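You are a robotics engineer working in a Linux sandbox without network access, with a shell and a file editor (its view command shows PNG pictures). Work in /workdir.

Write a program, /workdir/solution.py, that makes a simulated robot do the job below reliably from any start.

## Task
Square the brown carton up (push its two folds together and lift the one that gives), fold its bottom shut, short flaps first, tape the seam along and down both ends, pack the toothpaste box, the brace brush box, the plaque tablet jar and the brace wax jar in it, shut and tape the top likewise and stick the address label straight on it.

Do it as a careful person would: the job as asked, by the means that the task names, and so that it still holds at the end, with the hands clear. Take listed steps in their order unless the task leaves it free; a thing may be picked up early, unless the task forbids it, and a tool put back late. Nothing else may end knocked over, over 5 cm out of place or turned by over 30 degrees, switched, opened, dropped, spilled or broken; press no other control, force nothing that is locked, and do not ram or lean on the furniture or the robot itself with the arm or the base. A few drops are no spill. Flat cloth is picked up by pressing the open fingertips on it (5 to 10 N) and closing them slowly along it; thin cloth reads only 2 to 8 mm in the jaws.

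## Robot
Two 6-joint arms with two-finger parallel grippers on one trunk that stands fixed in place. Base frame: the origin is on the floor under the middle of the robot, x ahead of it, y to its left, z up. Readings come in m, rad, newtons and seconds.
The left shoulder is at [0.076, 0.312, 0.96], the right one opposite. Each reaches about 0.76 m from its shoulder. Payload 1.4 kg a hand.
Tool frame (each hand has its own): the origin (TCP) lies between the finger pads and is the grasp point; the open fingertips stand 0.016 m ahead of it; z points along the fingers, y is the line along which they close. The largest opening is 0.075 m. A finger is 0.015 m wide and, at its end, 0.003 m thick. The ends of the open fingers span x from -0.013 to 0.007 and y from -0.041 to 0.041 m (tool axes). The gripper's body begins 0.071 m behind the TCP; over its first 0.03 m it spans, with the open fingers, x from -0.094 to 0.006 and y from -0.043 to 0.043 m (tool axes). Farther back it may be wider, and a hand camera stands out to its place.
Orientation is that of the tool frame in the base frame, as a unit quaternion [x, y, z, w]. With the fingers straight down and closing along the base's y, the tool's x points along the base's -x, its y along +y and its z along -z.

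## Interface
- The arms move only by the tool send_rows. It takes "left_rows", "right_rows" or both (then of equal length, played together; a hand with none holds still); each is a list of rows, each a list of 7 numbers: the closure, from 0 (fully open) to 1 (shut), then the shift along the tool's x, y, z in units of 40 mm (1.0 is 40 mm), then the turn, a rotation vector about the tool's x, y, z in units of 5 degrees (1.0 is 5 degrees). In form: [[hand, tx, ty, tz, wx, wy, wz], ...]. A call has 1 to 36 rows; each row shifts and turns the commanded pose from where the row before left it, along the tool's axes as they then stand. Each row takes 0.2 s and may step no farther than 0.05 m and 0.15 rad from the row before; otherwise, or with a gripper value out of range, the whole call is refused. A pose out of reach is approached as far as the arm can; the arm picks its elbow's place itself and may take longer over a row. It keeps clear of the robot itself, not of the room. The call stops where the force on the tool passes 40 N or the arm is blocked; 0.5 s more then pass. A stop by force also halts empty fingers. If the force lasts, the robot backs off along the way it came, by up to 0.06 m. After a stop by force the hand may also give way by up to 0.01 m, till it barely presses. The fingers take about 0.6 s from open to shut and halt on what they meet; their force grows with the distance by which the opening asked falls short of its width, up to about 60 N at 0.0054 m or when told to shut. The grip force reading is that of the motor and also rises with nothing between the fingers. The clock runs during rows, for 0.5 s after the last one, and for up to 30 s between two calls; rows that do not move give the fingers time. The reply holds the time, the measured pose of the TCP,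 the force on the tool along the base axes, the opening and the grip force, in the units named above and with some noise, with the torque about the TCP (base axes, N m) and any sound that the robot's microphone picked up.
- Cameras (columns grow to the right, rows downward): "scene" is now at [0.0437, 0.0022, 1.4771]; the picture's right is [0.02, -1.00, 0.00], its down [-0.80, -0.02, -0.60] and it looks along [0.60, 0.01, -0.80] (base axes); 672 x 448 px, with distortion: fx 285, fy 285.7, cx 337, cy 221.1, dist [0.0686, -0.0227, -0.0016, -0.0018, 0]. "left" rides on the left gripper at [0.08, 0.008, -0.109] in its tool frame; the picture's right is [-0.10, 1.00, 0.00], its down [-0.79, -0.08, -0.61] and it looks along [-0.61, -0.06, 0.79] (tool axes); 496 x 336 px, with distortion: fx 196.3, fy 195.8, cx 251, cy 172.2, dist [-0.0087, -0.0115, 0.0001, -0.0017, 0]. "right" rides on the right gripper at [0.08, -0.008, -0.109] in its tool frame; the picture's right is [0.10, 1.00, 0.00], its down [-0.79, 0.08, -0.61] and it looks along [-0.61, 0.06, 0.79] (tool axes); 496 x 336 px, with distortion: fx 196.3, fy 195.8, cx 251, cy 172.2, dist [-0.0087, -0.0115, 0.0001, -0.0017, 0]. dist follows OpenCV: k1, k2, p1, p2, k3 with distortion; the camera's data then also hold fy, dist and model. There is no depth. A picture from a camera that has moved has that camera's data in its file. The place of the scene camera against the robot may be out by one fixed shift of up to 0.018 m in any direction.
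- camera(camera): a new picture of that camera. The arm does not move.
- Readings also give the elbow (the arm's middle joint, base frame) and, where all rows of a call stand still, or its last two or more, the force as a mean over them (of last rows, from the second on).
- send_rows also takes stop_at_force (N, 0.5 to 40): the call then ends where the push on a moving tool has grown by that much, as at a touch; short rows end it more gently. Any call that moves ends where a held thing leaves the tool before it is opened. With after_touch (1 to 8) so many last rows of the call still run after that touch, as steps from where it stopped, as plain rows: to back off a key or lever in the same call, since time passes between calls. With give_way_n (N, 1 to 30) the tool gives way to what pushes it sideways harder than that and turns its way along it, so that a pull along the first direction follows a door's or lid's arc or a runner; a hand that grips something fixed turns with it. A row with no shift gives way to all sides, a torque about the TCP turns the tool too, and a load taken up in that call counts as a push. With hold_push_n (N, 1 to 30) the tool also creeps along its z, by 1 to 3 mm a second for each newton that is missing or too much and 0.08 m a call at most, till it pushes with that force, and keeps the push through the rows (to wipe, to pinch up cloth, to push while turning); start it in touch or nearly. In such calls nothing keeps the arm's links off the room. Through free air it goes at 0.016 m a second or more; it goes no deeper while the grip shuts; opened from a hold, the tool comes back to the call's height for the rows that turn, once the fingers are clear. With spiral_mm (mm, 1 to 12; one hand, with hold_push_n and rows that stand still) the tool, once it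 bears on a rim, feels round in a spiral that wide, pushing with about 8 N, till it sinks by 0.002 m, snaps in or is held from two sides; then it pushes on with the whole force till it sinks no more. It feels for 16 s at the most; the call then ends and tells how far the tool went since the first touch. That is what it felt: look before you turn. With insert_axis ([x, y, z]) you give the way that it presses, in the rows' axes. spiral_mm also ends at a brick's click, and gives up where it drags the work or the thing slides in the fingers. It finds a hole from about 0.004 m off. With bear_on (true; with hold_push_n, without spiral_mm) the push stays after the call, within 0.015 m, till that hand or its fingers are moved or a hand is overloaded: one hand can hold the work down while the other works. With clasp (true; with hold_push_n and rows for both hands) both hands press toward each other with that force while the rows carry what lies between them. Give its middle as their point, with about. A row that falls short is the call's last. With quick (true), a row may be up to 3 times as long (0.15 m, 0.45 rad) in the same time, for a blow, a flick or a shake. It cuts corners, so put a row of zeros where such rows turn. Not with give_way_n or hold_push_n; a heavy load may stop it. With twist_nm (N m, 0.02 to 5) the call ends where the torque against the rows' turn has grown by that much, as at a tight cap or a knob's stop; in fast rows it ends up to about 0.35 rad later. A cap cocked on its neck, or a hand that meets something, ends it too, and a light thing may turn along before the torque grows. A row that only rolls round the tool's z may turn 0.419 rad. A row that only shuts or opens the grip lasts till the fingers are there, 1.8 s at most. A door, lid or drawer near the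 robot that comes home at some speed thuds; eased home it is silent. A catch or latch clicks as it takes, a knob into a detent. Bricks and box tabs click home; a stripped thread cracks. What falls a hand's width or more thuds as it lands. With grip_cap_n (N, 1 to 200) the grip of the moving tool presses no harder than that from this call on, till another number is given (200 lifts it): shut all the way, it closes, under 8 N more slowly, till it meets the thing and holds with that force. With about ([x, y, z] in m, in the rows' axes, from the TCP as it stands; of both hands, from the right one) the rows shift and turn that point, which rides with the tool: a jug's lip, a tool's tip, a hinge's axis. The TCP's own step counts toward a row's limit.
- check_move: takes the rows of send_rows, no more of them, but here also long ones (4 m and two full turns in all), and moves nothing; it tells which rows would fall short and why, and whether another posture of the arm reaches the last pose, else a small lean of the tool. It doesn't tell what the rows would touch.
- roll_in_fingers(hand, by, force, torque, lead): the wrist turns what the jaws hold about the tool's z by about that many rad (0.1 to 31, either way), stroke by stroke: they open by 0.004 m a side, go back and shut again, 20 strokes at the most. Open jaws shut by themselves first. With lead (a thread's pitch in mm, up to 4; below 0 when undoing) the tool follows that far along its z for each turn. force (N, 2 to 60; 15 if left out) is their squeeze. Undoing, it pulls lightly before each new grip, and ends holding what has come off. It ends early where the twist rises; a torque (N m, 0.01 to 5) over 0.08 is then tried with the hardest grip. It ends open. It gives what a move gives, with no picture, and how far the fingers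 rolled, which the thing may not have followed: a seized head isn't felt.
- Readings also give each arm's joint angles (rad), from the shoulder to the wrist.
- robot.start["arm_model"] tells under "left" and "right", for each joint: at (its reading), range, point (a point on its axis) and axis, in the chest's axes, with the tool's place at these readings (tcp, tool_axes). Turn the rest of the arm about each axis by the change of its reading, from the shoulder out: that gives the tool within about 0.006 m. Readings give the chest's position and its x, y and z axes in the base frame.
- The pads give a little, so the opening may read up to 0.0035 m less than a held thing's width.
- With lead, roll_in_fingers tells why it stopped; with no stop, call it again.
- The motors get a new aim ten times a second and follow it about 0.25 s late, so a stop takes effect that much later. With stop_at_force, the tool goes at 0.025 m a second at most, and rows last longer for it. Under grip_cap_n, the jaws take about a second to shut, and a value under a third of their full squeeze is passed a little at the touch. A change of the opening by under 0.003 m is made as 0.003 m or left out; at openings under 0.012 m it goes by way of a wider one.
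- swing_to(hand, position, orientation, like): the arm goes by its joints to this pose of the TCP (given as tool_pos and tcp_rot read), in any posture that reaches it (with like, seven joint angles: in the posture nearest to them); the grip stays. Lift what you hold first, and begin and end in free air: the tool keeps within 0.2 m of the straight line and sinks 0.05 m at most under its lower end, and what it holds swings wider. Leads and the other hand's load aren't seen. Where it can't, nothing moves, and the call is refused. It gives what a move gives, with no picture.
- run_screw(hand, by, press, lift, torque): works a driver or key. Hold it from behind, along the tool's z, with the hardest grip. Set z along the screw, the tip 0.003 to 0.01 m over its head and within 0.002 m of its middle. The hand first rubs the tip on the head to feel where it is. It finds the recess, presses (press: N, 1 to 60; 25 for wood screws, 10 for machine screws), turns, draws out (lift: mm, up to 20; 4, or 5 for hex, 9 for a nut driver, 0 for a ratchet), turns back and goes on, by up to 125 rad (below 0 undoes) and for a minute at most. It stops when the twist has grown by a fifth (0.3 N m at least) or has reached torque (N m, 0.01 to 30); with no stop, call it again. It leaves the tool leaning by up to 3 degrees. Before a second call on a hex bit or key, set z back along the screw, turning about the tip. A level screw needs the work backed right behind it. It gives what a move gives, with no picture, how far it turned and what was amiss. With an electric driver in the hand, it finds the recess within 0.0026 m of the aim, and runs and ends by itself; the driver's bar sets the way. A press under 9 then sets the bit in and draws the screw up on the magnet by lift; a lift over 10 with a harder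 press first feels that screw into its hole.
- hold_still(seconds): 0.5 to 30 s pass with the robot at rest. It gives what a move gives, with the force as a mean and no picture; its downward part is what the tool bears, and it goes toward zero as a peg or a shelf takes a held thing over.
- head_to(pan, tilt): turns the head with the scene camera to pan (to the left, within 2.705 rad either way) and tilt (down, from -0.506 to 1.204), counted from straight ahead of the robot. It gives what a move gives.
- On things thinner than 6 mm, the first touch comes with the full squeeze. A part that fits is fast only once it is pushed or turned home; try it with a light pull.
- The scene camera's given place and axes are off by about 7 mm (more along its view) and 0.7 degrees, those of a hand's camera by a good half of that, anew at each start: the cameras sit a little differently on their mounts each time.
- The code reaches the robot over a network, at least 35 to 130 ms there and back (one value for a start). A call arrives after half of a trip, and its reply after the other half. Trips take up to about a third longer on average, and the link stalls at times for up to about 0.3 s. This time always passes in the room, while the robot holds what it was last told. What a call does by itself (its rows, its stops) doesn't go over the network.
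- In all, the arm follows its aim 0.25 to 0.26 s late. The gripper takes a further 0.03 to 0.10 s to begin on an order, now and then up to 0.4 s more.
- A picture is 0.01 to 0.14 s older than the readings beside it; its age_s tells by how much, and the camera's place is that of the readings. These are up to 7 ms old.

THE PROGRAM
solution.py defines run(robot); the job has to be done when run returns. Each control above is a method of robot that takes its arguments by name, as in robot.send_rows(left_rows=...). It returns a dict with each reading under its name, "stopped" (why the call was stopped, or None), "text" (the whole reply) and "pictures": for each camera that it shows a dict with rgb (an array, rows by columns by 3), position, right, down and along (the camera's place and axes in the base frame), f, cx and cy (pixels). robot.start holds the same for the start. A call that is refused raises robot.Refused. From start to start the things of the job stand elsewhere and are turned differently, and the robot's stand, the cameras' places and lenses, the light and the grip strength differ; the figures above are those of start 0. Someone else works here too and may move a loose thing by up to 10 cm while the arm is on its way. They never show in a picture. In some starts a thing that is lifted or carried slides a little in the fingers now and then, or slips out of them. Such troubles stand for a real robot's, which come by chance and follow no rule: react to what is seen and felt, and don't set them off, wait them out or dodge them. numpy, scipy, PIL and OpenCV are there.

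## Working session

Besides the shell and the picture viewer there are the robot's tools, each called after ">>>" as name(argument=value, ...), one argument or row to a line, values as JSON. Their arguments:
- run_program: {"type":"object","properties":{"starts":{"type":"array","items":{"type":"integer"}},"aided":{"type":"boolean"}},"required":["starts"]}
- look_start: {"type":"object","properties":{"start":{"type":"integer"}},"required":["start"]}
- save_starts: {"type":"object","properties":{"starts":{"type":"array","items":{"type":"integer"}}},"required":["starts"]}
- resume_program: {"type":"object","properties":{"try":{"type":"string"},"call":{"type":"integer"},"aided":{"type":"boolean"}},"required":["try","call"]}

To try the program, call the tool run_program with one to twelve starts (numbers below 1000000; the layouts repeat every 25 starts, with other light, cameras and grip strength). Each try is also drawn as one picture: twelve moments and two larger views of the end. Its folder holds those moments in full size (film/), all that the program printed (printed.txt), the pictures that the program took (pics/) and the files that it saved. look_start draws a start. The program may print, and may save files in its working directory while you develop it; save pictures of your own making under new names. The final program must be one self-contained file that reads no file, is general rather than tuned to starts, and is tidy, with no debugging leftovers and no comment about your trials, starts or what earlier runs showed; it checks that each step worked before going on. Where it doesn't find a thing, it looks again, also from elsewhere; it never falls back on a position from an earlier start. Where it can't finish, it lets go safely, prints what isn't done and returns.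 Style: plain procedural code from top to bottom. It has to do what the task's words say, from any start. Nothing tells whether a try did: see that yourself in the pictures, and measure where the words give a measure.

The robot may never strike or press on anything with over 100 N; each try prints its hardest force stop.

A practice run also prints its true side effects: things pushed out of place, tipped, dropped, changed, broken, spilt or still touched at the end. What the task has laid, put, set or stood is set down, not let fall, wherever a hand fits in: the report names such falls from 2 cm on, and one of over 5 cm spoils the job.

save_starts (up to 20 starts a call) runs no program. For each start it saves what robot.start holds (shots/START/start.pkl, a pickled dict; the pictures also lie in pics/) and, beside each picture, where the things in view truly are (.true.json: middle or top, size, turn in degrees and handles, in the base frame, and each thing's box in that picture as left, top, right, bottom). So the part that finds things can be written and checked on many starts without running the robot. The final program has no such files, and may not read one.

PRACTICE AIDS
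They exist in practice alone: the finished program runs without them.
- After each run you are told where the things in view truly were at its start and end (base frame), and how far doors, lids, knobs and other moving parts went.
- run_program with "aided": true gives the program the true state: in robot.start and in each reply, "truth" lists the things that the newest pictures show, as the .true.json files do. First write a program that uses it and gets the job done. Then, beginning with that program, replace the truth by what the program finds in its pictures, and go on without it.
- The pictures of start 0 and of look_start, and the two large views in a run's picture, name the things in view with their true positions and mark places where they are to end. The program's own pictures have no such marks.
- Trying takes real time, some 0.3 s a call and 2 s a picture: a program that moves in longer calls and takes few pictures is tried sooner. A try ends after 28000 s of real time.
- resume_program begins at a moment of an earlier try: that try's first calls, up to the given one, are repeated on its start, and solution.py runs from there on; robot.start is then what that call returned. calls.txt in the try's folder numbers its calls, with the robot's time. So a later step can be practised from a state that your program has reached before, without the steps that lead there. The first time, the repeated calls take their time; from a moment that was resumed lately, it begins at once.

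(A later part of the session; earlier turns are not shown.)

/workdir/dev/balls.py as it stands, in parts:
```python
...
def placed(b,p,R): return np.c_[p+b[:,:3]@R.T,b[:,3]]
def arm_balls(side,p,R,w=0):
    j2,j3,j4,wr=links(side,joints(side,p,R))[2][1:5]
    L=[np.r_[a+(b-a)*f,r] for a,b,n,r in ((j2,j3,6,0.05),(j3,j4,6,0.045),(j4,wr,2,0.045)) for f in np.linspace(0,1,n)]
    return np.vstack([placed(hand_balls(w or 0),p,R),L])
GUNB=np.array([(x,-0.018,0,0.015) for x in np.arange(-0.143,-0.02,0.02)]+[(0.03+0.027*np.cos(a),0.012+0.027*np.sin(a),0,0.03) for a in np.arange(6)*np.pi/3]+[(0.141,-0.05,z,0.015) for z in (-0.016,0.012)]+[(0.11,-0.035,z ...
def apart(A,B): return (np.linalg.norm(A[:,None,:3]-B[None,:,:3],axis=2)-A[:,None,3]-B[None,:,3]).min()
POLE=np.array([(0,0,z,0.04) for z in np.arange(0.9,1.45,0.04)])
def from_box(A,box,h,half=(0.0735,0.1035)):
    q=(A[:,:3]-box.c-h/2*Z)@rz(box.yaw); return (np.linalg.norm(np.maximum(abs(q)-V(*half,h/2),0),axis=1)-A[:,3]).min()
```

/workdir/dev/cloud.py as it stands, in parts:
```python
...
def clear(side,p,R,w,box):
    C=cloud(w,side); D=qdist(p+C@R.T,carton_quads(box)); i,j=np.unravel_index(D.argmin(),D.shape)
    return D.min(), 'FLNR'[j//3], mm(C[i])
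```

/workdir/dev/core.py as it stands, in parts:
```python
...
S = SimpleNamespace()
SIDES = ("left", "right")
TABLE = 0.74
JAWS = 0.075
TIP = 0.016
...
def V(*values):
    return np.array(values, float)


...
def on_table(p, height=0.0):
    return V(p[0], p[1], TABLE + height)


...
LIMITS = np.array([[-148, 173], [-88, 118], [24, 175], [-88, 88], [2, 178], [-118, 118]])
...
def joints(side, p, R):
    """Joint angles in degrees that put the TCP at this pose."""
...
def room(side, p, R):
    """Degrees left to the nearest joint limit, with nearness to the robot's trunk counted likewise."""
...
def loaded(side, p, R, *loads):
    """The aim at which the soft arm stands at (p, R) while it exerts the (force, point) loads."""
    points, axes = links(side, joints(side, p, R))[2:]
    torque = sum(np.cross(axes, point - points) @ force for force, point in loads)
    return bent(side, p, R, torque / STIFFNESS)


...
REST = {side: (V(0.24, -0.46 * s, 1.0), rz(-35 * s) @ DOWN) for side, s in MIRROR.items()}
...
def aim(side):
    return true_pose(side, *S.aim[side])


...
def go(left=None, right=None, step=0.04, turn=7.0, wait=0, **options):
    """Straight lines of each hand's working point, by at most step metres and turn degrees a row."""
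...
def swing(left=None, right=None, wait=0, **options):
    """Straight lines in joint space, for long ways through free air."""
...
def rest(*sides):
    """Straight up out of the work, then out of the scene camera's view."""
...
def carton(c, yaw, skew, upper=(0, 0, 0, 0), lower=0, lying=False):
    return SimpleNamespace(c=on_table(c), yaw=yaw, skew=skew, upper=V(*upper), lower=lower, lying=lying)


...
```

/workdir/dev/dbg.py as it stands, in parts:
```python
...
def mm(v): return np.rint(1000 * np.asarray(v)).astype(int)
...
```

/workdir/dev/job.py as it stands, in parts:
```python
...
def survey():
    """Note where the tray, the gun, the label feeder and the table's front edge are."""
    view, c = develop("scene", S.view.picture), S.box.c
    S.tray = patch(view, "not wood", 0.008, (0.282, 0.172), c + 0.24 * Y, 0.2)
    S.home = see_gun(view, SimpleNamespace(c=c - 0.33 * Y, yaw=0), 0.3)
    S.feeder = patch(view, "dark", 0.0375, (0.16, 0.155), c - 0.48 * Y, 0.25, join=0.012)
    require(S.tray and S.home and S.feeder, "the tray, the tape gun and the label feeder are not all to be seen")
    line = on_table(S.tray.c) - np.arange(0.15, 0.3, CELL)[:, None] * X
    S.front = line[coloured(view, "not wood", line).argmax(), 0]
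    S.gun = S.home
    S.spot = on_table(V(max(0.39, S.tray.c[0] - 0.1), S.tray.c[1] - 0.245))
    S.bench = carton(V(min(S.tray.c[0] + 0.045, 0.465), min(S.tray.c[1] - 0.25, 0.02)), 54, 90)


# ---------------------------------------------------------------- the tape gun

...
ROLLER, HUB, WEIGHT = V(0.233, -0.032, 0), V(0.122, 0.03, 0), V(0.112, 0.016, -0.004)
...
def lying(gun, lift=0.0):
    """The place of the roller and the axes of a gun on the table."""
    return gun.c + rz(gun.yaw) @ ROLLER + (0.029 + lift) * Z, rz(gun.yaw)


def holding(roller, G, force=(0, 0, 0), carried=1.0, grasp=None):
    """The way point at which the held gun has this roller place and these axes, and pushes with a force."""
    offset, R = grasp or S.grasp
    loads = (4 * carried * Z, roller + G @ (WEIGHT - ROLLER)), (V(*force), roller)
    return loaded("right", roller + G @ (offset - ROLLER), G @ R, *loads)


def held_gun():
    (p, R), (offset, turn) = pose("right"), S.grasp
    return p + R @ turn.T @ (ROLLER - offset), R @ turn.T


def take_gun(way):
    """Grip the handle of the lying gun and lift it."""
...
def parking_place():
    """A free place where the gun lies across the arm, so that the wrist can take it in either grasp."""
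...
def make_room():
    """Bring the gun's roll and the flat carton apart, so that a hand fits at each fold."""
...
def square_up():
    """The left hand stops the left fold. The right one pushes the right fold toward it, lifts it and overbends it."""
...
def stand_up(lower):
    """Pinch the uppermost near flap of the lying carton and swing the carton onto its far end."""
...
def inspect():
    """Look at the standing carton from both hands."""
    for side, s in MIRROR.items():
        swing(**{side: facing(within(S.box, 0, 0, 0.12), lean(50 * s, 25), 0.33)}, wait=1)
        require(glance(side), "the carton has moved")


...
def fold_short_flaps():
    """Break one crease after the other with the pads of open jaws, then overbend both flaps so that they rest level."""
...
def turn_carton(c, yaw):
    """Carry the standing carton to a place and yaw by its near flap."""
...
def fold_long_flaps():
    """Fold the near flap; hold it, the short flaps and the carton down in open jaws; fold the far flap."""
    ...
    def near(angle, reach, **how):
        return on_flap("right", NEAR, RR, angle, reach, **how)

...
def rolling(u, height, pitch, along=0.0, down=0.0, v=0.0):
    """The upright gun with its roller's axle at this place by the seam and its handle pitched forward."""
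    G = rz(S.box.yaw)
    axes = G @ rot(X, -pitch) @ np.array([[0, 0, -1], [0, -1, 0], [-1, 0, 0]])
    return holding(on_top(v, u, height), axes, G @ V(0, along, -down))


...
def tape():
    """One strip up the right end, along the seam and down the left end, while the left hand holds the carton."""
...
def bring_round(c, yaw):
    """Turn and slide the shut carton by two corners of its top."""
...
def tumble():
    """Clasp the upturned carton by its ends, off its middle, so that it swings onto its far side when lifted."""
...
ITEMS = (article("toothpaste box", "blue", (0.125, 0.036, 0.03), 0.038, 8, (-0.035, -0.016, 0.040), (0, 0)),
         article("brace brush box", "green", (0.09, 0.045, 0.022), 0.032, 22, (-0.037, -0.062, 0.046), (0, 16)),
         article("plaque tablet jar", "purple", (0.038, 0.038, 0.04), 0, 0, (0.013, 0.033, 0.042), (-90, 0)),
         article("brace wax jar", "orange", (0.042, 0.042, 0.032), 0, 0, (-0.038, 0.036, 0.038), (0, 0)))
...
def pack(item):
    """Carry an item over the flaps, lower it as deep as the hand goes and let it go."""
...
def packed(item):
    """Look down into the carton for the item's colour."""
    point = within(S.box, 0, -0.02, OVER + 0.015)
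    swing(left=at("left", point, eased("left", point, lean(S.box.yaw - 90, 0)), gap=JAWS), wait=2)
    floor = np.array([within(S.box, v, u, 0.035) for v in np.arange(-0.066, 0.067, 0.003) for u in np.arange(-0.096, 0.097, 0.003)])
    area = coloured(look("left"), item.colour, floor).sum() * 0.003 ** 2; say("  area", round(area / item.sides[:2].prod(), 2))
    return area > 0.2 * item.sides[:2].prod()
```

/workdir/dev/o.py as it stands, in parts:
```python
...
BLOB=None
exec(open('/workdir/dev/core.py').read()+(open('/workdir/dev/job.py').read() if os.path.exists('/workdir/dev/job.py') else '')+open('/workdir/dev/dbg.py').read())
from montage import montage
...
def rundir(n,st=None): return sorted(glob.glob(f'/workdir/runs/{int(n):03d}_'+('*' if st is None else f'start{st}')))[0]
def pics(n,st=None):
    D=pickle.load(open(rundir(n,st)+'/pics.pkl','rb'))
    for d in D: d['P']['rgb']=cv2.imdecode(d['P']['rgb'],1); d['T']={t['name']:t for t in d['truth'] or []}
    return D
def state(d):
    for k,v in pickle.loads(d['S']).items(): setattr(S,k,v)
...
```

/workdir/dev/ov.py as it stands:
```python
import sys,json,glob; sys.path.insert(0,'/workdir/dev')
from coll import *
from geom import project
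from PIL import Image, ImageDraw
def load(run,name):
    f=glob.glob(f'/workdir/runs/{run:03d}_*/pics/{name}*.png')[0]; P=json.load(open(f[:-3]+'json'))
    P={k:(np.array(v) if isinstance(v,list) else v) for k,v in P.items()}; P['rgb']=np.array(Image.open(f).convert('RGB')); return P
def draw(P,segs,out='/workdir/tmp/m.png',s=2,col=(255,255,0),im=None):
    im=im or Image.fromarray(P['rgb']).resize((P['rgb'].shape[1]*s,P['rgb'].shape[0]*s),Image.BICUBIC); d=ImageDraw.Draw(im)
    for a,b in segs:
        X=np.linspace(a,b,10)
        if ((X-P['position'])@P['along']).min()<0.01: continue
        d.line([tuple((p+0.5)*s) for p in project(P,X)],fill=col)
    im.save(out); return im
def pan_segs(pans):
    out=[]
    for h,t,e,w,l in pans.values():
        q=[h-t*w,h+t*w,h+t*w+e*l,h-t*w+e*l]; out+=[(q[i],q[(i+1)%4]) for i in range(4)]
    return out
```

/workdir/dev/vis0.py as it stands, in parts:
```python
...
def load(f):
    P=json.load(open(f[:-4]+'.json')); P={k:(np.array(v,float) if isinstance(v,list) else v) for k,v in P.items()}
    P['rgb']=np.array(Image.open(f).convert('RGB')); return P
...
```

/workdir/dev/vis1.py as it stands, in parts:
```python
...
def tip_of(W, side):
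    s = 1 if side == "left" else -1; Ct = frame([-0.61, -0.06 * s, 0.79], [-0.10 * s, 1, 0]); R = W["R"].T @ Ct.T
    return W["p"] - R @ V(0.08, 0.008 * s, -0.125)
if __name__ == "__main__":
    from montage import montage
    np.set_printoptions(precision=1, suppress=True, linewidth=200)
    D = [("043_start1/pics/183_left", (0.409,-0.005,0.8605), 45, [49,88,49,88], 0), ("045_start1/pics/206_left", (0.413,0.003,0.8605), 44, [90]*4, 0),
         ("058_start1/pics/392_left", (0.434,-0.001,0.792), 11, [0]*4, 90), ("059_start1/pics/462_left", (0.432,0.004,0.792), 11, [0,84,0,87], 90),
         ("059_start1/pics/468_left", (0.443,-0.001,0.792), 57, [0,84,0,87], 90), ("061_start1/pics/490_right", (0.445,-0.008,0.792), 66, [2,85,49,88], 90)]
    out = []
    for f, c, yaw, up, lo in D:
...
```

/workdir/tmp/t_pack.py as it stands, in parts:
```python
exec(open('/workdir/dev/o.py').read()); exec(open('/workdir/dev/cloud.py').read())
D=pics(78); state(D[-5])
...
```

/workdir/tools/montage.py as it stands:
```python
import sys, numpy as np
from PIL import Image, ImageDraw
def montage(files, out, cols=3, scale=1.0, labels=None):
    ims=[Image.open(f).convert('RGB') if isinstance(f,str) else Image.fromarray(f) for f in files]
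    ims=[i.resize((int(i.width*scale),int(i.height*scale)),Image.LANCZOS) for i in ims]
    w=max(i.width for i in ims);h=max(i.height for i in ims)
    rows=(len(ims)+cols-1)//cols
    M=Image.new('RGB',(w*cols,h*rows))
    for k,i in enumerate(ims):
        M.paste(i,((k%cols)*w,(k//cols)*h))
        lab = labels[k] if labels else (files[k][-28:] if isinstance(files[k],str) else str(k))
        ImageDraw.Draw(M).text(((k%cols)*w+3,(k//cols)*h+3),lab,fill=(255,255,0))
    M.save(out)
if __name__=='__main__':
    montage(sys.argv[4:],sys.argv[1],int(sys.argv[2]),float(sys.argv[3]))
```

>>> resume_program(
  try="runs/080_start1",
  call=395,
  aided=true,
)

```text
start 1: the program ran to its end; ended at 875 s after 87 calls; force stops 0; side effects: pk gun is still touched; picture: runs/081_start1/film.png
truly, at the start (base frame, m): brown carton middle [0.454, 0.01, 0.742], turned -90.0 degrees; toothpaste box middle [0.559, 0.249, 0.759], turned -91.0 degrees; brown carton inside top [0.409, 0.01, 0.813], turned -90.0 degrees; brace brush box middle [0.476, 0.251, 0.755], turned -91.0 degrees; plaque tablet jar middle [0.382, 0.292, 0.764], turned -91.0 degrees; brace wax jar middle [0.381, 0.214, 0.76], turned -91.0 degrees; address label middle [0.452, -0.475, 0.815], turned -99.0 degrees; folded teal t-shirt middle [0.444, 0.482, 0.792], turned -90.0 degrees; folded teal t-shirt middle [0.445, 0.483, 0.771], turned -89.0 degrees; label feeder middle [0.483, -0.479, 0.777], turned -99.0 degrees; folded teal t-shirt middle [0.449, 0.476, 0.75], turned -91.0 degrees; red tape gun middle [0.463, -0.299, 0.769], turned 2.0 degrees; brown carton back bottom flap middle [0.368, -0.13, 0.751], turned to 0.0 degrees (shut 90.0, open 0.0); white goods tray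 middle [0.461, 0.251, 0.745], turned -91.0 degrees; brown carton back wall middle [0.454, -0.13, 0.751], turned to 178.0 degrees (shut 90.0, open 0.0)
truly, at the end (base frame, m): brown carton middle [0.506, 0.055, 0.792], turned -36.0 degrees; toothpaste box middle [0.48, -0.017, 0.761], turned 54.0 degrees; brace brush box middle [0.514, -0.056, 0.758], turned 48.0 degrees; address label middle [0.452, -0.475, 0.815], turned -99.0 degrees; red tape gun middle [0.333, -0.279, 0.891], turned 35.0 degrees; label feeder middle [0.483, -0.479, 0.777], turned -99.0 degrees; folded teal t-shirt middle [0.444, 0.482, 0.792], turned -90.0 degrees; brown carton back wall middle [0.426, -0.065, 0.792], turned to 92.8 degrees (shut 90.0, open 0.0); folded teal t-shirt middle [0.445, 0.483, 0.771], turned -89.0 degrees; brown carton back top flap middle [0.443, -0.042, 0.864], turned to 53.2 degrees (shut 90.0, open 0.0); folded teal t-shirt middle [0.449, 0.476, 0.75], turned -91.0 degrees; brown carton back bottom flap middle [0.447, -0.036, 0.742], turned to 90.0 degrees (shut 90.0, open 0.0); brown carton right top flap middle [0.519, -0.046, 0.839], turned to 90.5 degrees (shut 90.0, open 0.0); brown carton right wall middle [0.548, -0.065, 0.792], turned to 87.2 degrees (shut 90.0, open 0.0); brown carton left top flap middle [0.414, 0.035, 0.838], turned to 91.5 degrees (shut 90.0, open 0.0); brown carton right bottom flap middle [0.519, -0.046, 0.745], turned to 89.7 degrees (shut 90.0, open 0.0)
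truly, parts that move: brown carton back bottom flap turns from 90 (shut) to 0 (open) degrees: 0 at the start, 0 to 90.3 on the way, 90 at the end; brown carton back wall turns from 90 (shut) to 0 (open) degrees: 178 at the start, 92.8 to 178 on the way, 92.8 at the end; brown carton left top flap turns from 90 (shut) to 0 (open) degrees: 0.6 at the start, 0.6 to 163.8 on the way, 91.5 at the end; brown carton left wall turns from 90 (shut) to 0 (open) degrees: 87.2 at the start, 87.2 to 87.2 on the way, 87.2 at the end; brown carton right top flap turns from 90 (shut) to 0 (open) degrees: 0 at the start, 0 to 165.4 on the way, 90.5 at the end; brown carton front top flap turns from 90 (shut) to 0 (open) degrees: -3.8 at the start, -3.8 to 90.4 on the way, 48.5 at the end; brown carton left bottom flap turns from 90 (shut) to 0 (open) degrees: 90 at the start, 89.7 to 90 on the way, 89.7 at the end; brown carton front bottom flap turns from 90 (shut) to 0 (open) degrees: 90.2 at the start, 90 to 90.2 on the way, 90 at the end
LW=87 RTF=165 |[489  17 792] -80 90
[429]   scene ['20/45', '17/43', '21/46', '18/43', '18/43'] 0.66
[429] MARK short [417   7] yaw 9.6 skew 87.0 [-8 90  4 89] err [-2  5  0] LTF=93 LW=87 |[489  17 792] -80 90
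[431]   sight left 33/0.55/64 [-1  1  0] [0.3 0.  0.1] [ 0 -1]
[440]   scene ['19/54', '15/50', '11/47', '13/47', '-12/22'] 0.59
[440] MARK turned [461   0] yaw 53.2 skew 87.5 [-7 91  3 90] err [-3  5  0]  |[504  54 792] -37 90
[445] bend 2 8.0 16 [-56   1 169] [ 46   3 127] [6 5 1] [-4 -5  2] BTF=18 LTF=93 LW=87 RTF=93 |[501  51 792] -37 90
[447] bend 2 8.0 28 [-42   1 164] [ 46   4 126] [2 6 0] [-2 -4  3] BTF=31 LTF=93 LW=87 RTF=93 |[501  51 792] -37 90
[449] bend 2 7.3 38 [-32   2 156] [ 47   4 126] [2 6 1] [-2 -2  4] BTF=41 LTF=93 LW=87 RTF=92 |[501  51 792] -37 90
[451] bend 2 6.3 48 [-24   2 148] [ 48   4 126] [2 3 1] [-1 -1  4] BTF=50 LTF=93 LW=87 RTF=90 |[501  51 792] -37 90
[453] bend 2 5.4 57 [-20   2 141] [ 49   4 126] [ 1  3 -1] [-1 -2  4] BTF=58 LTF=93 LW=87 RTF=90 |[501  51 792] -37 90
[455] bend 2 5.2 66 [-15   2 133] [ 50   4 126] [1 3 0] [-1 -1  4] BTF=65 LTF=93 LW=87 RTF=90 |[501  51 792] -37 90
[457] near down [0 0 0] [1 1 7] BTF=90 FTF=-3 LTF=92 LW=87 RTF=90 |[501  51 792] -37 90
[460] cradle [-73   6  85] [ 0  0 -1] [-8 -6 20] BTF=90 FTF=-2 LTF=92 LW=87 RTF=90 |[506  55 792] -36 90
[463] bend 0 8.0 17 [ 38   2 153] [-60   4  87] [6 5 2] [-5 -5 13] BTF=90 FTF=16 LTF=92 LW=87 RTF=90 |[506  55 792] -36 90
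[465] bend 0 8.0 33 [ 26   2 147] [-59   4  87] [4 7 2] [-6 -7 14] BTF=90 FTF=31 LTF=92 LW=87 RTF=90 |[506  55 792] -36 90
[467] bend 0 6.8 46 [ 18   2 140] [-60   4  86] [4 4 3] [-4 -4 14] BTF=90 FTF=43 LTF=92 LW=87 RTF=90 |[506  55 792] -36 90
[469] bend 0 5.6 54 [ 14   2 135] [-61   4  85] [1 3 4] [-3 -3 14] BTF=90 FTF=52 LTF=92 LW=87 RTF=90 |[506  55 792] -36 90
[471] bend 0 5.2 61 [ 11   2 130] [-61   4  85] [3 4 5] [-3 -2 14] BTF=90 FTF=58 LTF=92 LW=87 RTF=90 |[506  55 792] -36 90
[473] far down 93 [-3 -2  8] [-2 -1 11] BTF=90 FTF=90 LTF=92 LW=87 RTF=90 |[506  55 792] -36 90
[476]   scene ['26/54', '23/50', '-12/17', '22/49', '23/51'] 0.67
[476] MARK long [465   1] yaw 54.1 skew 87.2 [49 88 52 89] err [-2  6  0]  |[506  55 792] -36 90
[482] !!  right hand out of reach, approached as far as the arm can: row 8 (row 8: joint 6 at its end (1 is at the shoulder); short by 0.01 m and 0.07 rad)
FAILED Trouble('a move was cut short (out of reach)') ['main:1413', 'tape:1148', 'tape_first_end:1102', 'go:265', 'travel:256', 'play:239']
```

```bash
cd /workdir && cat dev/balls.py; cat dev/sph.py | head -20; python3 - <<'E'
import json,glob
for n in range(20):
    T={}
    for c in ('scene','left','right'):
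        d=json.load(open(f'shots/{n}/pics/000_{c}.true.json'))
        d=d if isinstance(d,list) else d.get('things',d)
        for t in d: T.setdefault(t['name'],t)
    f=lambda k:(f"{k.split()[-1]} {T[k]['centre'][0]:.3f} {T[k]['centre'][1]:.3f} {T[k].get('yaw',0):.0f}" if k in T else f'{k}?')
    print(n,*[f(k) for k in ('white goods tray','brown carton','red tape gun','label feeder','address label')],sep=' | ')
print(sorted(T))
E
```

```text
"""offline sphere model; exec after o.py"""
def hand_balls(w):
    b=[(x,s*(w/2+y),z,r) for s in (1,-1) for x,y,z,r in ((-0.002,0.002,0.011,0.006),(-0.007,0.004,-0.006,0.012),(-0.016,0.006,-0.03,0.02),(-0.012,0.01,-0.055,0.018),(-0.042,0.01,-0.053,0.02),(-0.072,0.012,-0.066,0.018))]
    b+=[(x,y,-0.08,0.02) for x in (-0.076,-0.044,-0.012) for y in (-0.028,0.028)]
    b+=[(-0.044,0,z,0.033) for z in (-0.105,-0.135,-0.165,-0.19)]+[(0.09,0,-0.118,0.022),(0.015,0,-0.125,0.012),(0.045,0,-0.125,0.012)]
    return np.array(b)
def placed(b,p,R): return np.c_[p+b[:,:3]@R.T,b[:,3]]
def arm_balls(side,p,R,w=0):
    j2,j3,j4,wr=links(side,joints(side,p,R))[2][1:5]
    L=[np.r_[a+(b-a)*f,r] for a,b,n,r in ((j2,j3,6,0.05),(j3,j4,6,0.045),(j4,wr,2,0.045)) for f in np.linspace(0,1,n)]
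    return np.vstack([placed(hand_balls(w or 0),p,R),L])
GUNB=np.array([(x,-0.018,0,0.015) for x in np.arange(-0.143,-0.02,0.02)]+[(0.03+0.027*np.cos(a),0.012+0.027*np.sin(a),0,0.03) for a in np.arange(6)*np.pi/3]+[(0.141,-0.05,z,0.015) for z in (-0.016,0.012)]+[(0.11,-0.035,z,0.02) for z in (-0.012,0.008)]+[(0.08,-0.02,z,0.022) for z in (-0.01,0.008)])-V(0.141,-0.05,0,0)
def apart(A,B): return (np.linalg.norm(A[:,None,:3]-B[None,:,:3],axis=2)-A[:,None,3]-B[None,:,3]).min()
POLE=np.array([(0,0,z,0.04) for z in np.arange(0.9,1.45,0.04)])
def from_box(A,box,h,half=(0.0735,0.1035)):
    q=(A[:,:3]-box.c-h/2*Z)@rz(box.yaw); return (np.linalg.norm(np.maximum(abs(q)-V(*half,h/2),0),axis=1)-A[:,3]).min()
import sys; sys.path.insert(0,'/workdir/dev')
from ov import *
exec(open('/workdir/dev/steps.py').read())
def hand_balls(w):
    b=[(x,s*(w/2+y),z,r) for s in (1,-1) for x,y,z,r in ((-0.002,0.002,0.011,0.006),(-0.007,0.004,-0.006,0.012),(-0.016,0.006,-0.03,0.02),(-0.012,0.01,-0.055,0.018),(-0.042,0.01,-0.053,0.02),(-0.072,0.012,-0.066,0.018))]
    b+=[(x,y,-0.08,0.02) for x in (-0.076,-0.044,-0.012) for y in (-0.028,0.028)]
    b+=[(-0.044,0,z,0.033) for z in (-0.105,-0.135,-0.165,-0.19)]+[(0.09,0,-0.118,0.022),(0.015,0,-0.125,0.012),(0.045,0,-0.125,0.012)]
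    return np.array(b)
def placed(b,p,R): return np.c_[p+b[:,:3]@R.T,b[:,3]]
def arm_balls(side,p,R,w=0):
    j2,j3,j4,wr=arm(side,p,R)[1]
    L=[np.r_[a+(b-a)*f,r] for a,b,n,r in ((j2,j3,6,0.05),(j3,j4,6,0.045),(j4,wr,2,0.045)) for f in np.linspace(0,1,n)]
    return np.vstack([placed(hand_balls(w),p,R),L])
GUN=np.array([(x,-0.018,0,0.015) for x in np.arange(-0.143,-0.02,0.02)]+[(0.03+0.027*np.cos(a),0.012+0.027*np.sin(a),0,0.03) for a in np.arange(6)*np.pi/3]+[(0.141,-0.05,z,0.015) for z in (-0.016,0.012)]+[(0.11,-0.035,z,0.02) for z in (-0.012,0.008)]+[(0.08,-0.02,z,0.022) for z in (-0.01,0.008)])
def gap(A,B): return (np.linalg.norm(A[:,None,:3]-B[None,:,:3],axis=2)-A[:,None,3]-B[None,:,3]).min()
POLE=np.array([(0,0,z,0.04) for z in np.arange(0.9,1.45,0.04)])
0 | white goods tray? | carton 0.487 0.011 -85 | red tape gun? | label feeder? | label 0.503 -0.472 -88
1 | tray 0.461 0.251 -91 | carton 0.454 0.010 -90 | gun 0.463 -0.299 2 | feeder 0.483 -0.479 -99 | label 0.452 -0.475 -99
2 | white goods tray? | carton 0.430 -0.012 -77 | red tape gun? | label feeder? | label 0.426 -0.485 -94
3 | white goods tray? | carton 0.452 0.008 -101 | red tape gun? | label feeder? | label 0.483 -0.469 -89
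4 | white goods tray? | brown carton? | gun 0.573 -0.198 -5 | label feeder? | label 0.514 -0.378 -86
5 | white goods tray? | carton 0.494 0.009 -80 | gun 0.502 -0.303 -2 | label feeder? | label 0.503 -0.472 -94
6 | tray 0.460 0.290 -90 | brown carton? | gun 0.473 -0.280 4 | feeder 0.541 -0.434 -87 | label 0.509 -0.435 -87
7 | white goods tray? | carton 0.526 0.094 -76 | gun 0.545 -0.209 3 | label feeder? | label 0.427 -0.380 -88
8 | tray 0.510 0.290 -90 | carton 0.458 0.038 -72 | red tape gun? | label feeder? | label 0.531 -0.434 -83
9 | tray 0.410 0.240 -90 | carton 0.381 -0.007 -86 | red tape gun? | label feeder? | label 0.422 -0.474 -89
10 | white goods tray? | carton 0.496 0.056 -79 | gun 0.502 -0.260 6 | label feeder? | label 0.445 -0.432 -95
11 | white goods tray? | carton 0.465 0.020 -90 | gun 0.454 -0.288 7 | label feeder? | label 0.421 -0.470 -96
12 | white goods tray? | carton 0.408 -0.007 -94 | gun 0.470 -0.320 -1 | feeder 0.440 -0.469 -92 | label 0.408 -0.468 -92
13 | white goods tray? | carton 0.471 -0.002 -81 | red tape gun? | label feeder? | label 0.412 -0.482 -91
14 | white goods tray? | carton 0.505 0.009 -85 | red tape gun? | label feeder? | label 0.507 -0.484 -94
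15 | tray 0.510 0.240 -90 | carton 0.515 0.020 -90 | gun 0.518 -0.315 4 | feeder 0.463 -0.487 -92 | label 0.431 -0.486 -92
16 | tray 0.410 0.240 -90 | carton 0.415 0.020 -90 | red tape gun? | label feeder? | label 0.359 -0.480 -90
17 | white goods tray? | carton 0.441 -0.041 -80 | red tape gun? | label feeder? | label 0.396 -0.533 -81
18 | white goods tray? | carton 0.508 0.019 -91 | red tape gun? | label feeder? | label 0.548 -0.487 -85
19 | white goods tray? | carton 0.371 -0.003 -84 | gun 0.393 -0.344 -2 | feeder 0.441 -0.492 -92 | label 0.409 -0.491 -92
['address label', 'brace brush box', 'brace wax jar', 'brown carton', 'brown carton back bottom flap', 'brown carton back wall', 'brown carton inside', 'brown carton right bottom flap', 'brown carton right wall', 'folded teal t-shirt', 'label feeder', 'plaque tablet jar', 'red tape gun', 'toothpaste box']
```

```bash
cd /workdir && cat > dev/dry.py <<'E'
"""dry run: perfect robot, no vision; logs joint room and clearances per function"""
exec(open('/workdir/dev/o.py').read()); exec(open('/workdir/dev/balls.py').read())
import inspect as _i, collections
LOG=[]
say=tr=mark=lambda *a,**k:None
where=lambda:()
def require(c,w): pass
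def look(n): return None
def glance(*a): return True
def find_carton(*g,**k): S.box=S.guess=g[0]; return S.box
def see_gun(v,near,r): return SimpleNamespace(c=near.c,yaw=near.yaw)
def see_item(v,item,near,r):
    o={'blue':(0.098,0),'green':(0.015,0),'purple':(-0.08,0.04),'orange':(-0.08,-0.038)}[item.colour]
    return SimpleNamespace(c=S.tray.c+V(*o,0),yaw=270 if item.off_middle else None,sides=item.sides,score=1)
def overhang(*a): return 0
def coloured(*a): return np.ones(9999)
def see_label(v,near,*a,**k): return SimpleNamespace(c=near.c,yaw=near.yaw)
def read_pose(side): return S.aim[side]
def opening(side): return S.gap[side] or 0.02
def play(paths,**o):
    names=[f.function for f in _i.stack(0) if f.function not in ('play','travel','go','swing','grip','<module>','whole','slide','drag','<dictcomp>','attempt','<lambda>')]
    for k in range(max(map(len,paths.values()))):
        for side,path in paths.items():
            p,R,g=path[min(k,len(path)-1)]; S.aim[side]=(p,R); S.gap[side]=g
        LOG.append(SimpleNamespace(f='<'.join(names[:2]),moving=list(paths),aim=dict(S.aim),gap=dict(S.gap),box=copy.deepcopy(S.box),gun=S.gun,grasp=getattr(S,'grasp',None),round=S.round,call=S.n))
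    S.n+=1
def layout(tx,ty,fx=0.02,gyaw=0):
    S.x=np.zeros(N); S.aim={s:REST[s] for s in SIDES}; S.gap={s:JAWS for s in SIDES}; S.pivot={s:TIP*Z for s in SIDES}; S.heard=''; S.taped=False; S.round=0; S.grasp=None; S.n=0
    S.tray=SimpleNamespace(c=on_table(V(tx,ty)),yaw=90); S.home=S.gun=SimpleNamespace(c=on_table(V(tx-0.02,ty-0.55)),yaw=gyaw); S.feeder=SimpleNamespace(c=on_table(V(tx+fx,ty-0.72)),yaw=0); S.front=tx-0.2
    S.box=carton(V(tx-0.03,ty-0.25),5,178,lying=True); LOG.clear(); plan()
def limit(side,p,R):
    q=joints(side,p,R); m=np.minimum(q-LIMITS[:,0],LIMITS[:,1]-q); r=room(side,p,R)
    return r,(f'J{m.argmin()+1}' if r>=m.min()-1e-6 else 'trunk')
def slab(A,c,half,h,yaw=0): return from_box(A,SimpleNamespace(c=on_table(c),yaw=yaw),h,half)
def gun_balls(e):
    if e.grasp is None: return placed(GUNB,*lying(e.gun))
    p,R=e.aim['right']; G=R@e.grasp[1].T; return placed(GUNB,p+G@(ROLLER-e.grasp[0]),G)
def report(tag,rmin=4,cmin=0.004,only=None):
    W=collections.OrderedDict(); t=S.tray.c
    card=np.array([(t[0]+0.20+0.6*z+0.02,y,TABLE+z-0.01,0.02) for z in np.arange(0,0.3,0.03) for y in t[1]-0.25+np.arange(-0.2,0.21,0.03)])
    for e in LOG:
        if only and not any(o in e.f for o in only): continue
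        B={s:arm_balls(s,*e.aim[s],e.gap[s]) for s in SIDES}; g=gun_balls(e); w=W.setdefault((e.round,e.f),{})
        def note(k,v,lim,sc=1000):
            if v<lim and v*sc<w.get(k,(1e9,))[0]: w[k]=(v*sc,e.call)
        for s in e.moving:
            r,j=limit(s,*e.aim[s]); note(f'{s[0]}{j}',r,rmin,1); A=B[s]
            note(f'{s[0]}-shirts',slab(A,t+V(-0.015,0.23,0),(0.1,0.085),0.063),cmin)
            if 'label' not in e.f: note(f'{s[0]}-feeder',slab(A,S.feeder.c,(0.06,0.06),0.076),cmin)
            note(f'{s[0]}-card',apart(A,card),cmin)
            if e.round==0 or 'pack' not in e.f and 'pick' not in e.f: note(f'{s[0]}-items',slab(A,t+V(0.005,0,0),(0.11,0.062),0.044) if not getattr(e,'empty',0) and (e.round==0 or 'stand' in e.f or 'tumble' in e.f) else 1,cmin)
            if not(s=='right' and (e.grasp or 'gun' in e.f)): note(f'{s[0]}-gun',apart(A,g),cmin)
            note(f'{s[0]}-table',(A[12:,2]-A[12:,3]).min()-TABLE,0)
        note('arms',apart(B['left'],B['right']),cmin)
        if e.grasp:
            note('gun-larm',apart(B['left'],g),cmin); note('gun-feeder',slab(g,S.feeder.c,(0.06,0.06),0.076),cmin); note('gun-card',apart(g,card),cmin); note('gun-pole',apart(g,POLE),cmin)
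            if 'tape_' not in e.f or 'gun' in e.f: note('gun-box',from_box(g,e.box,0.176 if e.box.upper[0]<80 or not e.box.lower else 0.106) if not e.box.lying else 1,cmin)
    print(tag,' ; '.join(f"{r}{f}: "+' '.join(f'{k}={v[0]:.0f}' for k,v in w.items()) for (r,f),w in W.items() if w))
def whole():
    make_room(); square_up(); stand_up(0); inspect(); fold_short_flaps(); turn_carton(S.bench.c,S.bench.yaw); fold_long_flaps(); tape()
    bring_round(S.bench.c,0); tumble(); S.round=1; stand_up(90); inspect()
    for item in ITEMS: pack(item); packed(item)
    fold_short_flaps(); turn_carton(S.bench.c,S.bench.yaw); fold_long_flaps(); tape()
E
python3 - <<'E'
s=open('/workdir/dev/job.py').read()
s=s.replace('''    S.gun = S.home
    S.spot =''','''    S.gun = S.home


def plan():
    """Choose where the carton is squared up, and where its long flaps are folded and taped."""
    S.spot =''')
open('/workdir/dev/job.py','w').write(s)
E
cat > tmp/d1.py <<'E'
exec(open('/workdir/dev/dry.py').read())
for tx,ty in ((0.46,0.25),(0.41,0.19),(0.41,0.24),(0.51,0.19),(0.56,0.24),(0.56,0.34),(0.46,0.34)):
    layout(tx,ty); whole(); report(f'## {tx} {ty} park {mm(S.gun.c[:2])} {S.gun.yaw:.0f}\n')
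E
time python3 tmp/d1.py
```

```text
## 0.46 0.25 park [ 310 -415] 60
 0square_up: r-gun=-11 l-items=-19 ; 0break_crease<fold_short_flaps: arms=-7 ; 0turn_carton: arms=-10 ; 0fold_long_flaps: arms=-32 ; 0break_crease<fold_long_flaps: arms=2 ; 0lay_gun<tape: rJ6=-60 ; 0tape_first_end<tape: rJ6=-57 ; 1fold_short_flaps: arms=2 ; 1break_crease<fold_short_flaps: arms=-15 ; 1turn_carton: arms=-30 ; 1fold_long_flaps: arms=-27 ; 1break_crease<fold_long_flaps: arms=2 ; 1tape_first_end<tape: rJ6=-57 ; 1lay_gun<tape: rJ6=-60
## 0.41 0.19 park [ 265 -445] 50
 0square_up: r-gun=-17 l-items=-20 ; 0fold_short_flaps: rJ4=-5 ; 0break_crease<fold_short_flaps: arms=-7 ; 0turn_carton: arms=-0 ; 0fold_long_flaps: arms=-29 lJ3=-10 rJ6=3 ; 0break_crease<fold_long_flaps: arms=0 ; 0lay_gun<tape: rJ6=-57 ; 0tape_first_end<tape: rJ6=-61 ; 1fold_short_flaps: arms=2 ; 1break_crease<fold_short_flaps: arms=-14 ; 1turn_carton: arms=-21 ; 1fold_long_flaps: arms=-25 rJ6=1 ; 1break_crease<fold_long_flaps: rJ6=3 arms=1 ; 1tape_first_end<tape: rJ6=-61 ; 1lay_gun<tape: rJ6=-57
## 0.41 0.24 park [ 265 -400] 59
 0square_up: r-gun=-18 l-items=-20 ; 0fold_short_flaps: rJ4=4 ; 0break_crease<fold_short_flaps: arms=-7 ; 0turn_carton: arms=-0 ; 0fold_long_flaps: arms=-29 ; 0break_crease<fold_long_flaps: arms=3 ; 0lay_gun<tape: rJ6=-58 ; 0tape_first_end<tape: rJ6=-60 ; 1fold_short_flaps: arms=2 ; 1break_crease<fold_short_flaps: arms=-15 ; 1turn_carton: arms=-21 ; 1fold_long_flaps: arms=-26 ; 1break_crease<fold_long_flaps: arms=3 ; 1tape_first_end<tape: rJ6=-60 ; 1lay_gun<tape: rJ6=-58
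## 0.51 0.19 park [ 370 -460] 58
 0square_up: r-gun=1 l-items=-20 ; 0fold_short_flaps: rJ4=-9 ; 0break_crease<fold_short_flaps: arms=-7 ; 0fold_long_flaps: rJ4=3 arms=-29 lJ3=-10 rJ6=2 ; 0break_crease<fold_long_flaps: arms=-1 ; 0lay_gun<tape: rJ6=-61 ; 0tape_first_end<tape: rJ6=-58 ; 1fold_short_flaps: arms=2 ; 1break_crease<fold_short_flaps: arms=-14 ; 1turn_carton: arms=-12 ; 1fold_long_flaps: arms=-31 rJ6=1 ; 1break_crease<fold_long_flaps: rJ6=3 arms=0 ; 1tape_first_end<tape: rJ6=-57 ; 1lay_gun<tape: rJ6=-61
## 0.56 0.24 park [ 415 -415] 58
 0make_room: lJ3=-3 ; 0square_up: r-gun=0 l-items=-20 ; 0stand_up: lJ3=-10 ; 0fold_short_flaps: rJ3=-10 rJ4=-18 ; 0break_crease<fold_short_flaps: arms=-11 ; 0fold_long_flaps: rJ4=-5 arms=-25 ; 0break_crease<fold_long_flaps: arms=2 ; 0lay_gun<tape: rJ6=-59 ; 0tape_first_end<tape: rJ6=-62 ; 1stand_up: lJ3=-1 ; 1pack: lJ3=-10 ; 1fold_short_flaps: arms=0 ; 1break_crease<fold_short_flaps: arms=-17 ; 1fold_long_flaps: arms=-20 ; 1break_crease<fold_long_flaps: arms=2 ; 1tape_first_end<tape: rJ6=-62 ; 1lay_gun<tape: rJ6=-59
## 0.56 0.34 park [ 400 -355] 58
 0square_up: r-gun=0 l-items=-20 lJ4=0 ; 0stand_up: lJ3=-10 lJ4=2 ; 0fold_short_flaps: rJ3=-10 ; 0break_crease<fold_short_flaps: rJ3=-10 arms=-12 ; 0fold_long_flaps: rJ3=1 arms=-34 ; 0break_crease<fold_long_flaps: arms=3 ; 0lay_gun<tape: rJ6=-60 ; 0tape_second_end<tape: gun-larm=-3 ; 1stand_up: lJ3=1 ; 1fold_short_flaps: arms=-1 rJ3=-10 ; 1break_crease<fold_short_flaps: arms=-19 ; 1turn_carton: arms=1 ; 1fold_long_flaps: arms=-32 ; 1break_crease<fold_long_flaps: arms=3 ; 1tape_second_end<tape: gun-larm=3 ; 1lay_gun<tape: rJ6=-60
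## 0.46 0.34 park [ 295 -355] 54
 0square_up: r-gun=-11 l-items=-13 ; 0stand_up: lJ3=-12 ; 0break_crease<fold_short_flaps: arms=-8 ; 0turn_carton: arms=-34 ; 0fold_long_flaps: arms=-41 ; 0break_crease<fold_long_flaps: arms=3 ; 0lay_gun<tape: rJ6=-60 ; 0tape_first_end<tape: rJ6=-61 ; 0tape_second_end<tape: gun-larm=-3 ; 1stand_up: lJ3=1 ; 1fold_short_flaps: arms=-5 ; 1break_crease<fold_short_flaps: arms=-17 ; 1turn_carton: arms=-35 ; 1fold_long_flaps: arms=-42 ; 1break_crease<fold_long_flaps: arms=3 ; 1tape_first_end<tape: rJ6=-61 ; 1tape_second_end<tape: gun-larm=3 ; 1lay_gun<tape: rJ6=-60
real	0m55.939s
user	0m55.684s
sys	0m0.136s
```

```bash
cd /workdir && python3 - <<'E'
exec(open('dev/o.py').read())
state(pics(78)[-1]); print(mm(S.tray.c),mm(S.home.c),S.home.yaw,mm(S.feeder.c),S.feeder.yaw,S.front,mm(S.gun.c),S.gun.yaw, S.x[6:12],S.x[21:27])
s=open('dev/dry.py').read()
s=s.replace("def find_carton(*g,**k): S.box","def find_carton(*g,**k): rest(); S.box")
s=s.replace("def layout(","_loaded=loaded; LOADS=[True]\ndef loaded(side,p,R,*l): return _loaded(side,p,R,*l) if LOADS[0] else (p,R)\ndef layout(")
s=s.replace('''            r,j=limit(s,*e.aim[s]); note(f'{s[0]}{j}',r,rmin,1); A=B[s]
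''','''            r,j=limit(s,*e.aim[s]); note(f'{s[0]}{j}',r,rmin,1)
            if LOADS[0]: continue
            A=B[s]
''').replace("B={s:arm_balls(s,*e.aim[s],e.gap[s]) for s in SIDES}; g=gun_balls(e); w=","B=LOADS[0] or {s:arm_balls(s,*e.aim[s],e.gap[s]) for s in SIDES}; g=gun_balls(e); w=")
s=s.replace("        note('arms',","        if LOADS[0]: continue\n        note('arms',")
a=s.index("            if e.round==0 or 'pack' not"); b=s.index("            if not(s=='right'")
s=s[:a]+'''            if e.round==0 or 'stand' in e.f: note(f'{s[0]}-items',min(slab(A,t+V(*o,0),h,z) for o,h,z in (((0.098,0),(0.018,0.0625),0.034),((0.015,0),(0.0225,0.045),0.026),((-0.08,0.04),(0.018,0.018),0.044),((-0.08,-0.038),(0.019,0.019),0.036))),cmin)
'''+s[b:]
s=s.replace('''    print(tag,' ; '.join(f"{r}{f}: "+' '.join(f'{k}={v[0]:.0f}' for k,v in w.items()) for (r,f),w in W.items() if w))''','''    return W
def both(tx,ty,job=None,rmin=4,cmin=0.004,**k):
    W={}
    for on in (True,False):
        LOADS[0]=on; layout(tx,ty,**k); (job or whole)()
        for key,w in report('',rmin,cmin).items():
            for a,v in w.items(): W.setdefault(key,{})[a]=min(v,W.get(key,{}).get(a,v))
    print(f'## {tx} {ty}:',' ; '.join(f"{r}{f.split('<')[0]}: "+' '.join(f'{k}={v[0]:.0f}' for k,v in w.items()) for (r,f),w in W.items() if w))''')
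s=s.replace("_i.stack(0)","frames()").replace("LOG=[]","LOG=[]\ndef frames():\n    f=sys._getframe(1)\n    while f: yield SimpleNamespace(function=f.f_code.co_name); f=f.f_back").replace("'whole',","'whole','both',")
open('dev/dry.py','w').write(s)
E
cat > tmp/d2.py <<'E'
exec(open('/workdir/dev/dry.py').read())
layout(0.46,0.25); S.box=carton(S.bench.c,54,88,(50,90,50,90),90); tape()
for e in LOG:
    if e.f.startswith('tape_first') and e.call==min(k.call for k in LOG if k.f.startswith('tape_first')):
        p,R=e.aim['right']; print(np.rint(joints('right',p,R)).astype(int), mm(p))
E
python3 tmp/d2.py
```

```text
[464 257 740] [ 377 -314  740] 2.726324968711026 [ 490 -484  740] 82.64762703919875 0.2612912650634871 [ 315 -432  740] 60.945395279544634 [ 0.098  0.049  0.086  3.662  2.809 -1.398] [-0.018  0.114  0.008  1.978 -1.506 -2.361]
[-35  15 130  37  64  84] [ 343 -365  845]
[-35  13 128  40  63  84] [ 346 -362  863]
[-34  11 130  43  62  90] [ 338 -349  865]
[-33   9 132  45  62  97] [ 330 -335  868]
[-31   7 134  48  61 104] [ 324 -321  873]
[-29   5 135  50  59 111] [ 319 -306  879]
[-27   3 136  53  57 119] [ 315 -292  886]
[-24   1 136  55  55 127] [ 313 -277  895]
[-21  -1 136  57  52 135] [ 313 -262  904]
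[-18  -3 136  59  49 145] [ 315 -248  915]
[-15  -4 135  60  46 154] [ 319 -234  926]
[-11  -6 133  60  43 165] [ 324 -221  938]
[ -8  -7 132  59  40 175] [ 331 -209  950]
[  -6   -7  130   58   37 -174] [ 340 -198  963]
[  -3   -7  128   55   34 -162] [ 351 -188  975]
[  -1   -7  125   52   32 -150] [ 363 -179  987]
[   0   -7  123   48   31 -137] [ 376 -172  999]
[   1   -6  121   43   30 -125] [ 391 -166 1011]
[   2   -5  119   37   29 -113] [ 407 -162 1021]
[   3   -4  117   32   29 -100] [ 424 -159 1031]
[  3  -2 114  26  29 -89] [ 442 -158 1040]
[  3   0 112  21  30 -78] [ 460 -158 1048]
[  2   3 109  17  31 -68] [ 479 -160 1054]
[  2   6 106  13  32 -58] [ 498 -163 1059]
[  1   9 103  10  33 -49] [ 516 -168 1062]
[  1  12  99   8  35 -41] [ 535 -174 1064]
[  0  15  96   7  37 -33] [ 553 -181 1064]
[ -1  18  92   6  38 -26] [ 570 -190 1063]
[  2  22  90   3  40 -23] [ 585 -169 1049]
[  4  27  87   1  41 -19] [ 600 -149 1035]
[  6  32  83  -1  42 -16] [ 615 -129 1021]
[  8  37  78  -3  43 -13] [ 630 -108 1006]
```

```bash
cd /workdir && ls runs/071_start1 runs/073_start1; grep -n "def tape_first_end" -A5 runs/07[13]_start1/*.py | cut -c1-220; grep -n "def held_gun" -A4 runs/071_start1/*.py | cut -c1-200;  python3 - <<'E'
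exec(open('dev/o.py').read())
snap=pickle.load(open(rundir(71)+'/snap.pkl','rb'))
for n in range(178,192):
    d=pickle.loads(snap[n]); print(n,np.rint(np.degrees(d['reply']['right_joint angles'])), mm(d['reply']['right_tool_pos']), [l[:150] for l in d['reply']['text'].split('\n') if 'reach' in l])
E
```

```text
runs/071_start1:
calls.txt
film
film.png
pics
pics.pkl
printed.txt
snap.pkl
solution.py

runs/073_start1:
calls.txt
film
film.png
pics
pics.pkl
printed.txt
snap.pkl
solution.py
runs/073_start1/solution.py:1073:def tape_first_end():
runs/073_start1/solution.py-1074-    """Shut the long flaps with the left hand and roll the tape up the right end."""
runs/073_start1/solution.py-1075-    roller, G = held_gun()
runs/073_start1/solution.py-1076-    go(right=[holding(on_table(roller, 0.125), G), rolling(-0.16, 0, 0, v=-0.1), rolling(-END - 0.02, -0.055, -8)], step=0.03)
runs/073_start1/solution.py-1077-    swing(left=straddle(0.1), wait=1)
runs/073_start1/solution.py-1078-    require(glance("left"), "the carton has moved")
714:def held_gun():
715-    (p, R), (offset, turn) = pose("right"), S.grasp
716-    return p + R @ turn.T @ (ROLLER - offset), R @ turn.T
717-
718-
178 [-25.  20.   0. 133.  24.  72. -85.] [ 323 -414  773] []
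179 [-26.  20.   0. 133.  23.  72. -85.] [ 322 -413  770] []
180 [-26.   6.   0. 123.  48.  72. -85.] [ 321 -413  867] []
181 [-34.  10.   0. 125.  44.  72.  86.] [ 343 -379  868] []
182 [-34.  10.   0. 125.  44.  72.  86.] [ 343 -379  868] []
183 [-38.  27.   0. 132.  22.  72.  83.] [ 335 -396  769] []
184 [-38.  27.   0. 132.  22.  72.  83.] [ 334 -396  769] []
185 [-38.  18.   0. 130.  33.  72.  83.] [ 333 -396  817] []
186 [  8.  31.   0.  75.  10.  46. -10.] [ 608 -118 1050] []
187 [  8.  31.   0.  75.  10.  46. -10.] [ 607 -115 1050] []
188 [  8.  31.   0.  75.  10.  46. -10.] [ 607 -115 1050] []
189 [  8.  31.   0.  75.  10.  46. -10.] [ 607 -115 1050] []
190 [  8.  31.   0.  75.  10.  46. -10.] [ 607 -115 1050] []
191 [  8.  31.   0.  75.  10.  46. -10.] [ 607 -115 1050] []
```

```bash
cd /workdir && sed -i 's/V(tx-0.02,ty-0.55)/V(tx-0.087,ty-0.56)/' dev/dry.py && cat > tmp/d2.py <<'E'
exec(open('/workdir/dev/dry.py').read())
layout(0.46,0.25); S.box=carton(S.bench.c,54,88,(50,90,50,90),90); S.gun=parking_place(); take_gun('reversed'); LOG.clear()
roller,G=held_gun(); go(right=holding(on_table(roller,0.125),G)); swing(right=rolling(-0.16,0.03,0,v=-0.1))
for e in LOG[::2]:
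    p,R=e.aim['right']; g=gun_balls(e); G=R@e.grasp[1].T
    print(np.rint(joints('right',p,R)).astype(int), mm(p), 'roller',mm(p+G@(ROLLER-e.grasp[0])), 'low',mm((g[:,2]-g[:,3]).min()-TABLE),'box',mm(from_box(g,S.box,0.176)), 'arm', mm(apart(g,arm_balls('right',p,R)[-15:-2])))
E
python3 tmp/d2.py
```

```text
[-35  15 130  37  64  84] [ 343 -365  845] roller [ 463 -221  866] low 81 box 93 arm 101
[-34  13 127  39  62  80] [ 358 -359  870] roller [ 462 -205  900] low 103 box 78 arm 101
[-31  13 123  37  60  71] [ 379 -353  883] roller [ 448 -180  916] low 108 box 64 arm 101
[-28  14 120  35  58  62] [ 399 -346  897] roller [ 431 -161  924] low 110 box 58 arm 101
[-26  14 117  33  56  53] [ 419 -337  911] roller [ 413 -149  925] low 111 box 56 arm 101
[-23  14 113  30  54  44] [ 438 -327  926] roller [ 398 -142  921] low 109 box 58 arm 101
[-20  15 110  28  52  36] [ 457 -315  941] roller [ 389 -142  911] low 109 box 62 arm 101
[-17  15 106  26  50  27] [ 476 -303  958] roller [ 387 -147  900] low 111 box 65 arm 101
[-15  16 103  24  48  18] [ 494 -288  975] roller [ 394 -155  887] low 116 box 66 arm 101
[-12  16 100  22  46   9] [ 512 -272  995] roller [ 412 -164  877] low 118 box 62 arm 101
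[-9 16 96 19 44  0] [ 529 -255 1016] roller [ 439 -172  872] low 114 box 52 arm 101
[-6 17 93 17 42 -9] [ 544 -235 1039] roller [ 474 -177  874] low 117 box 36 arm 101
[ -4  17  89  15  40 -17] [ 558 -213 1065] roller [ 516 -178  884] low 129 box 35 arm 101
[ -1  17  86  13  38 -26] [ 569 -190 1093] roller [ 562 -172  906] low 150 box 61 arm 101
```

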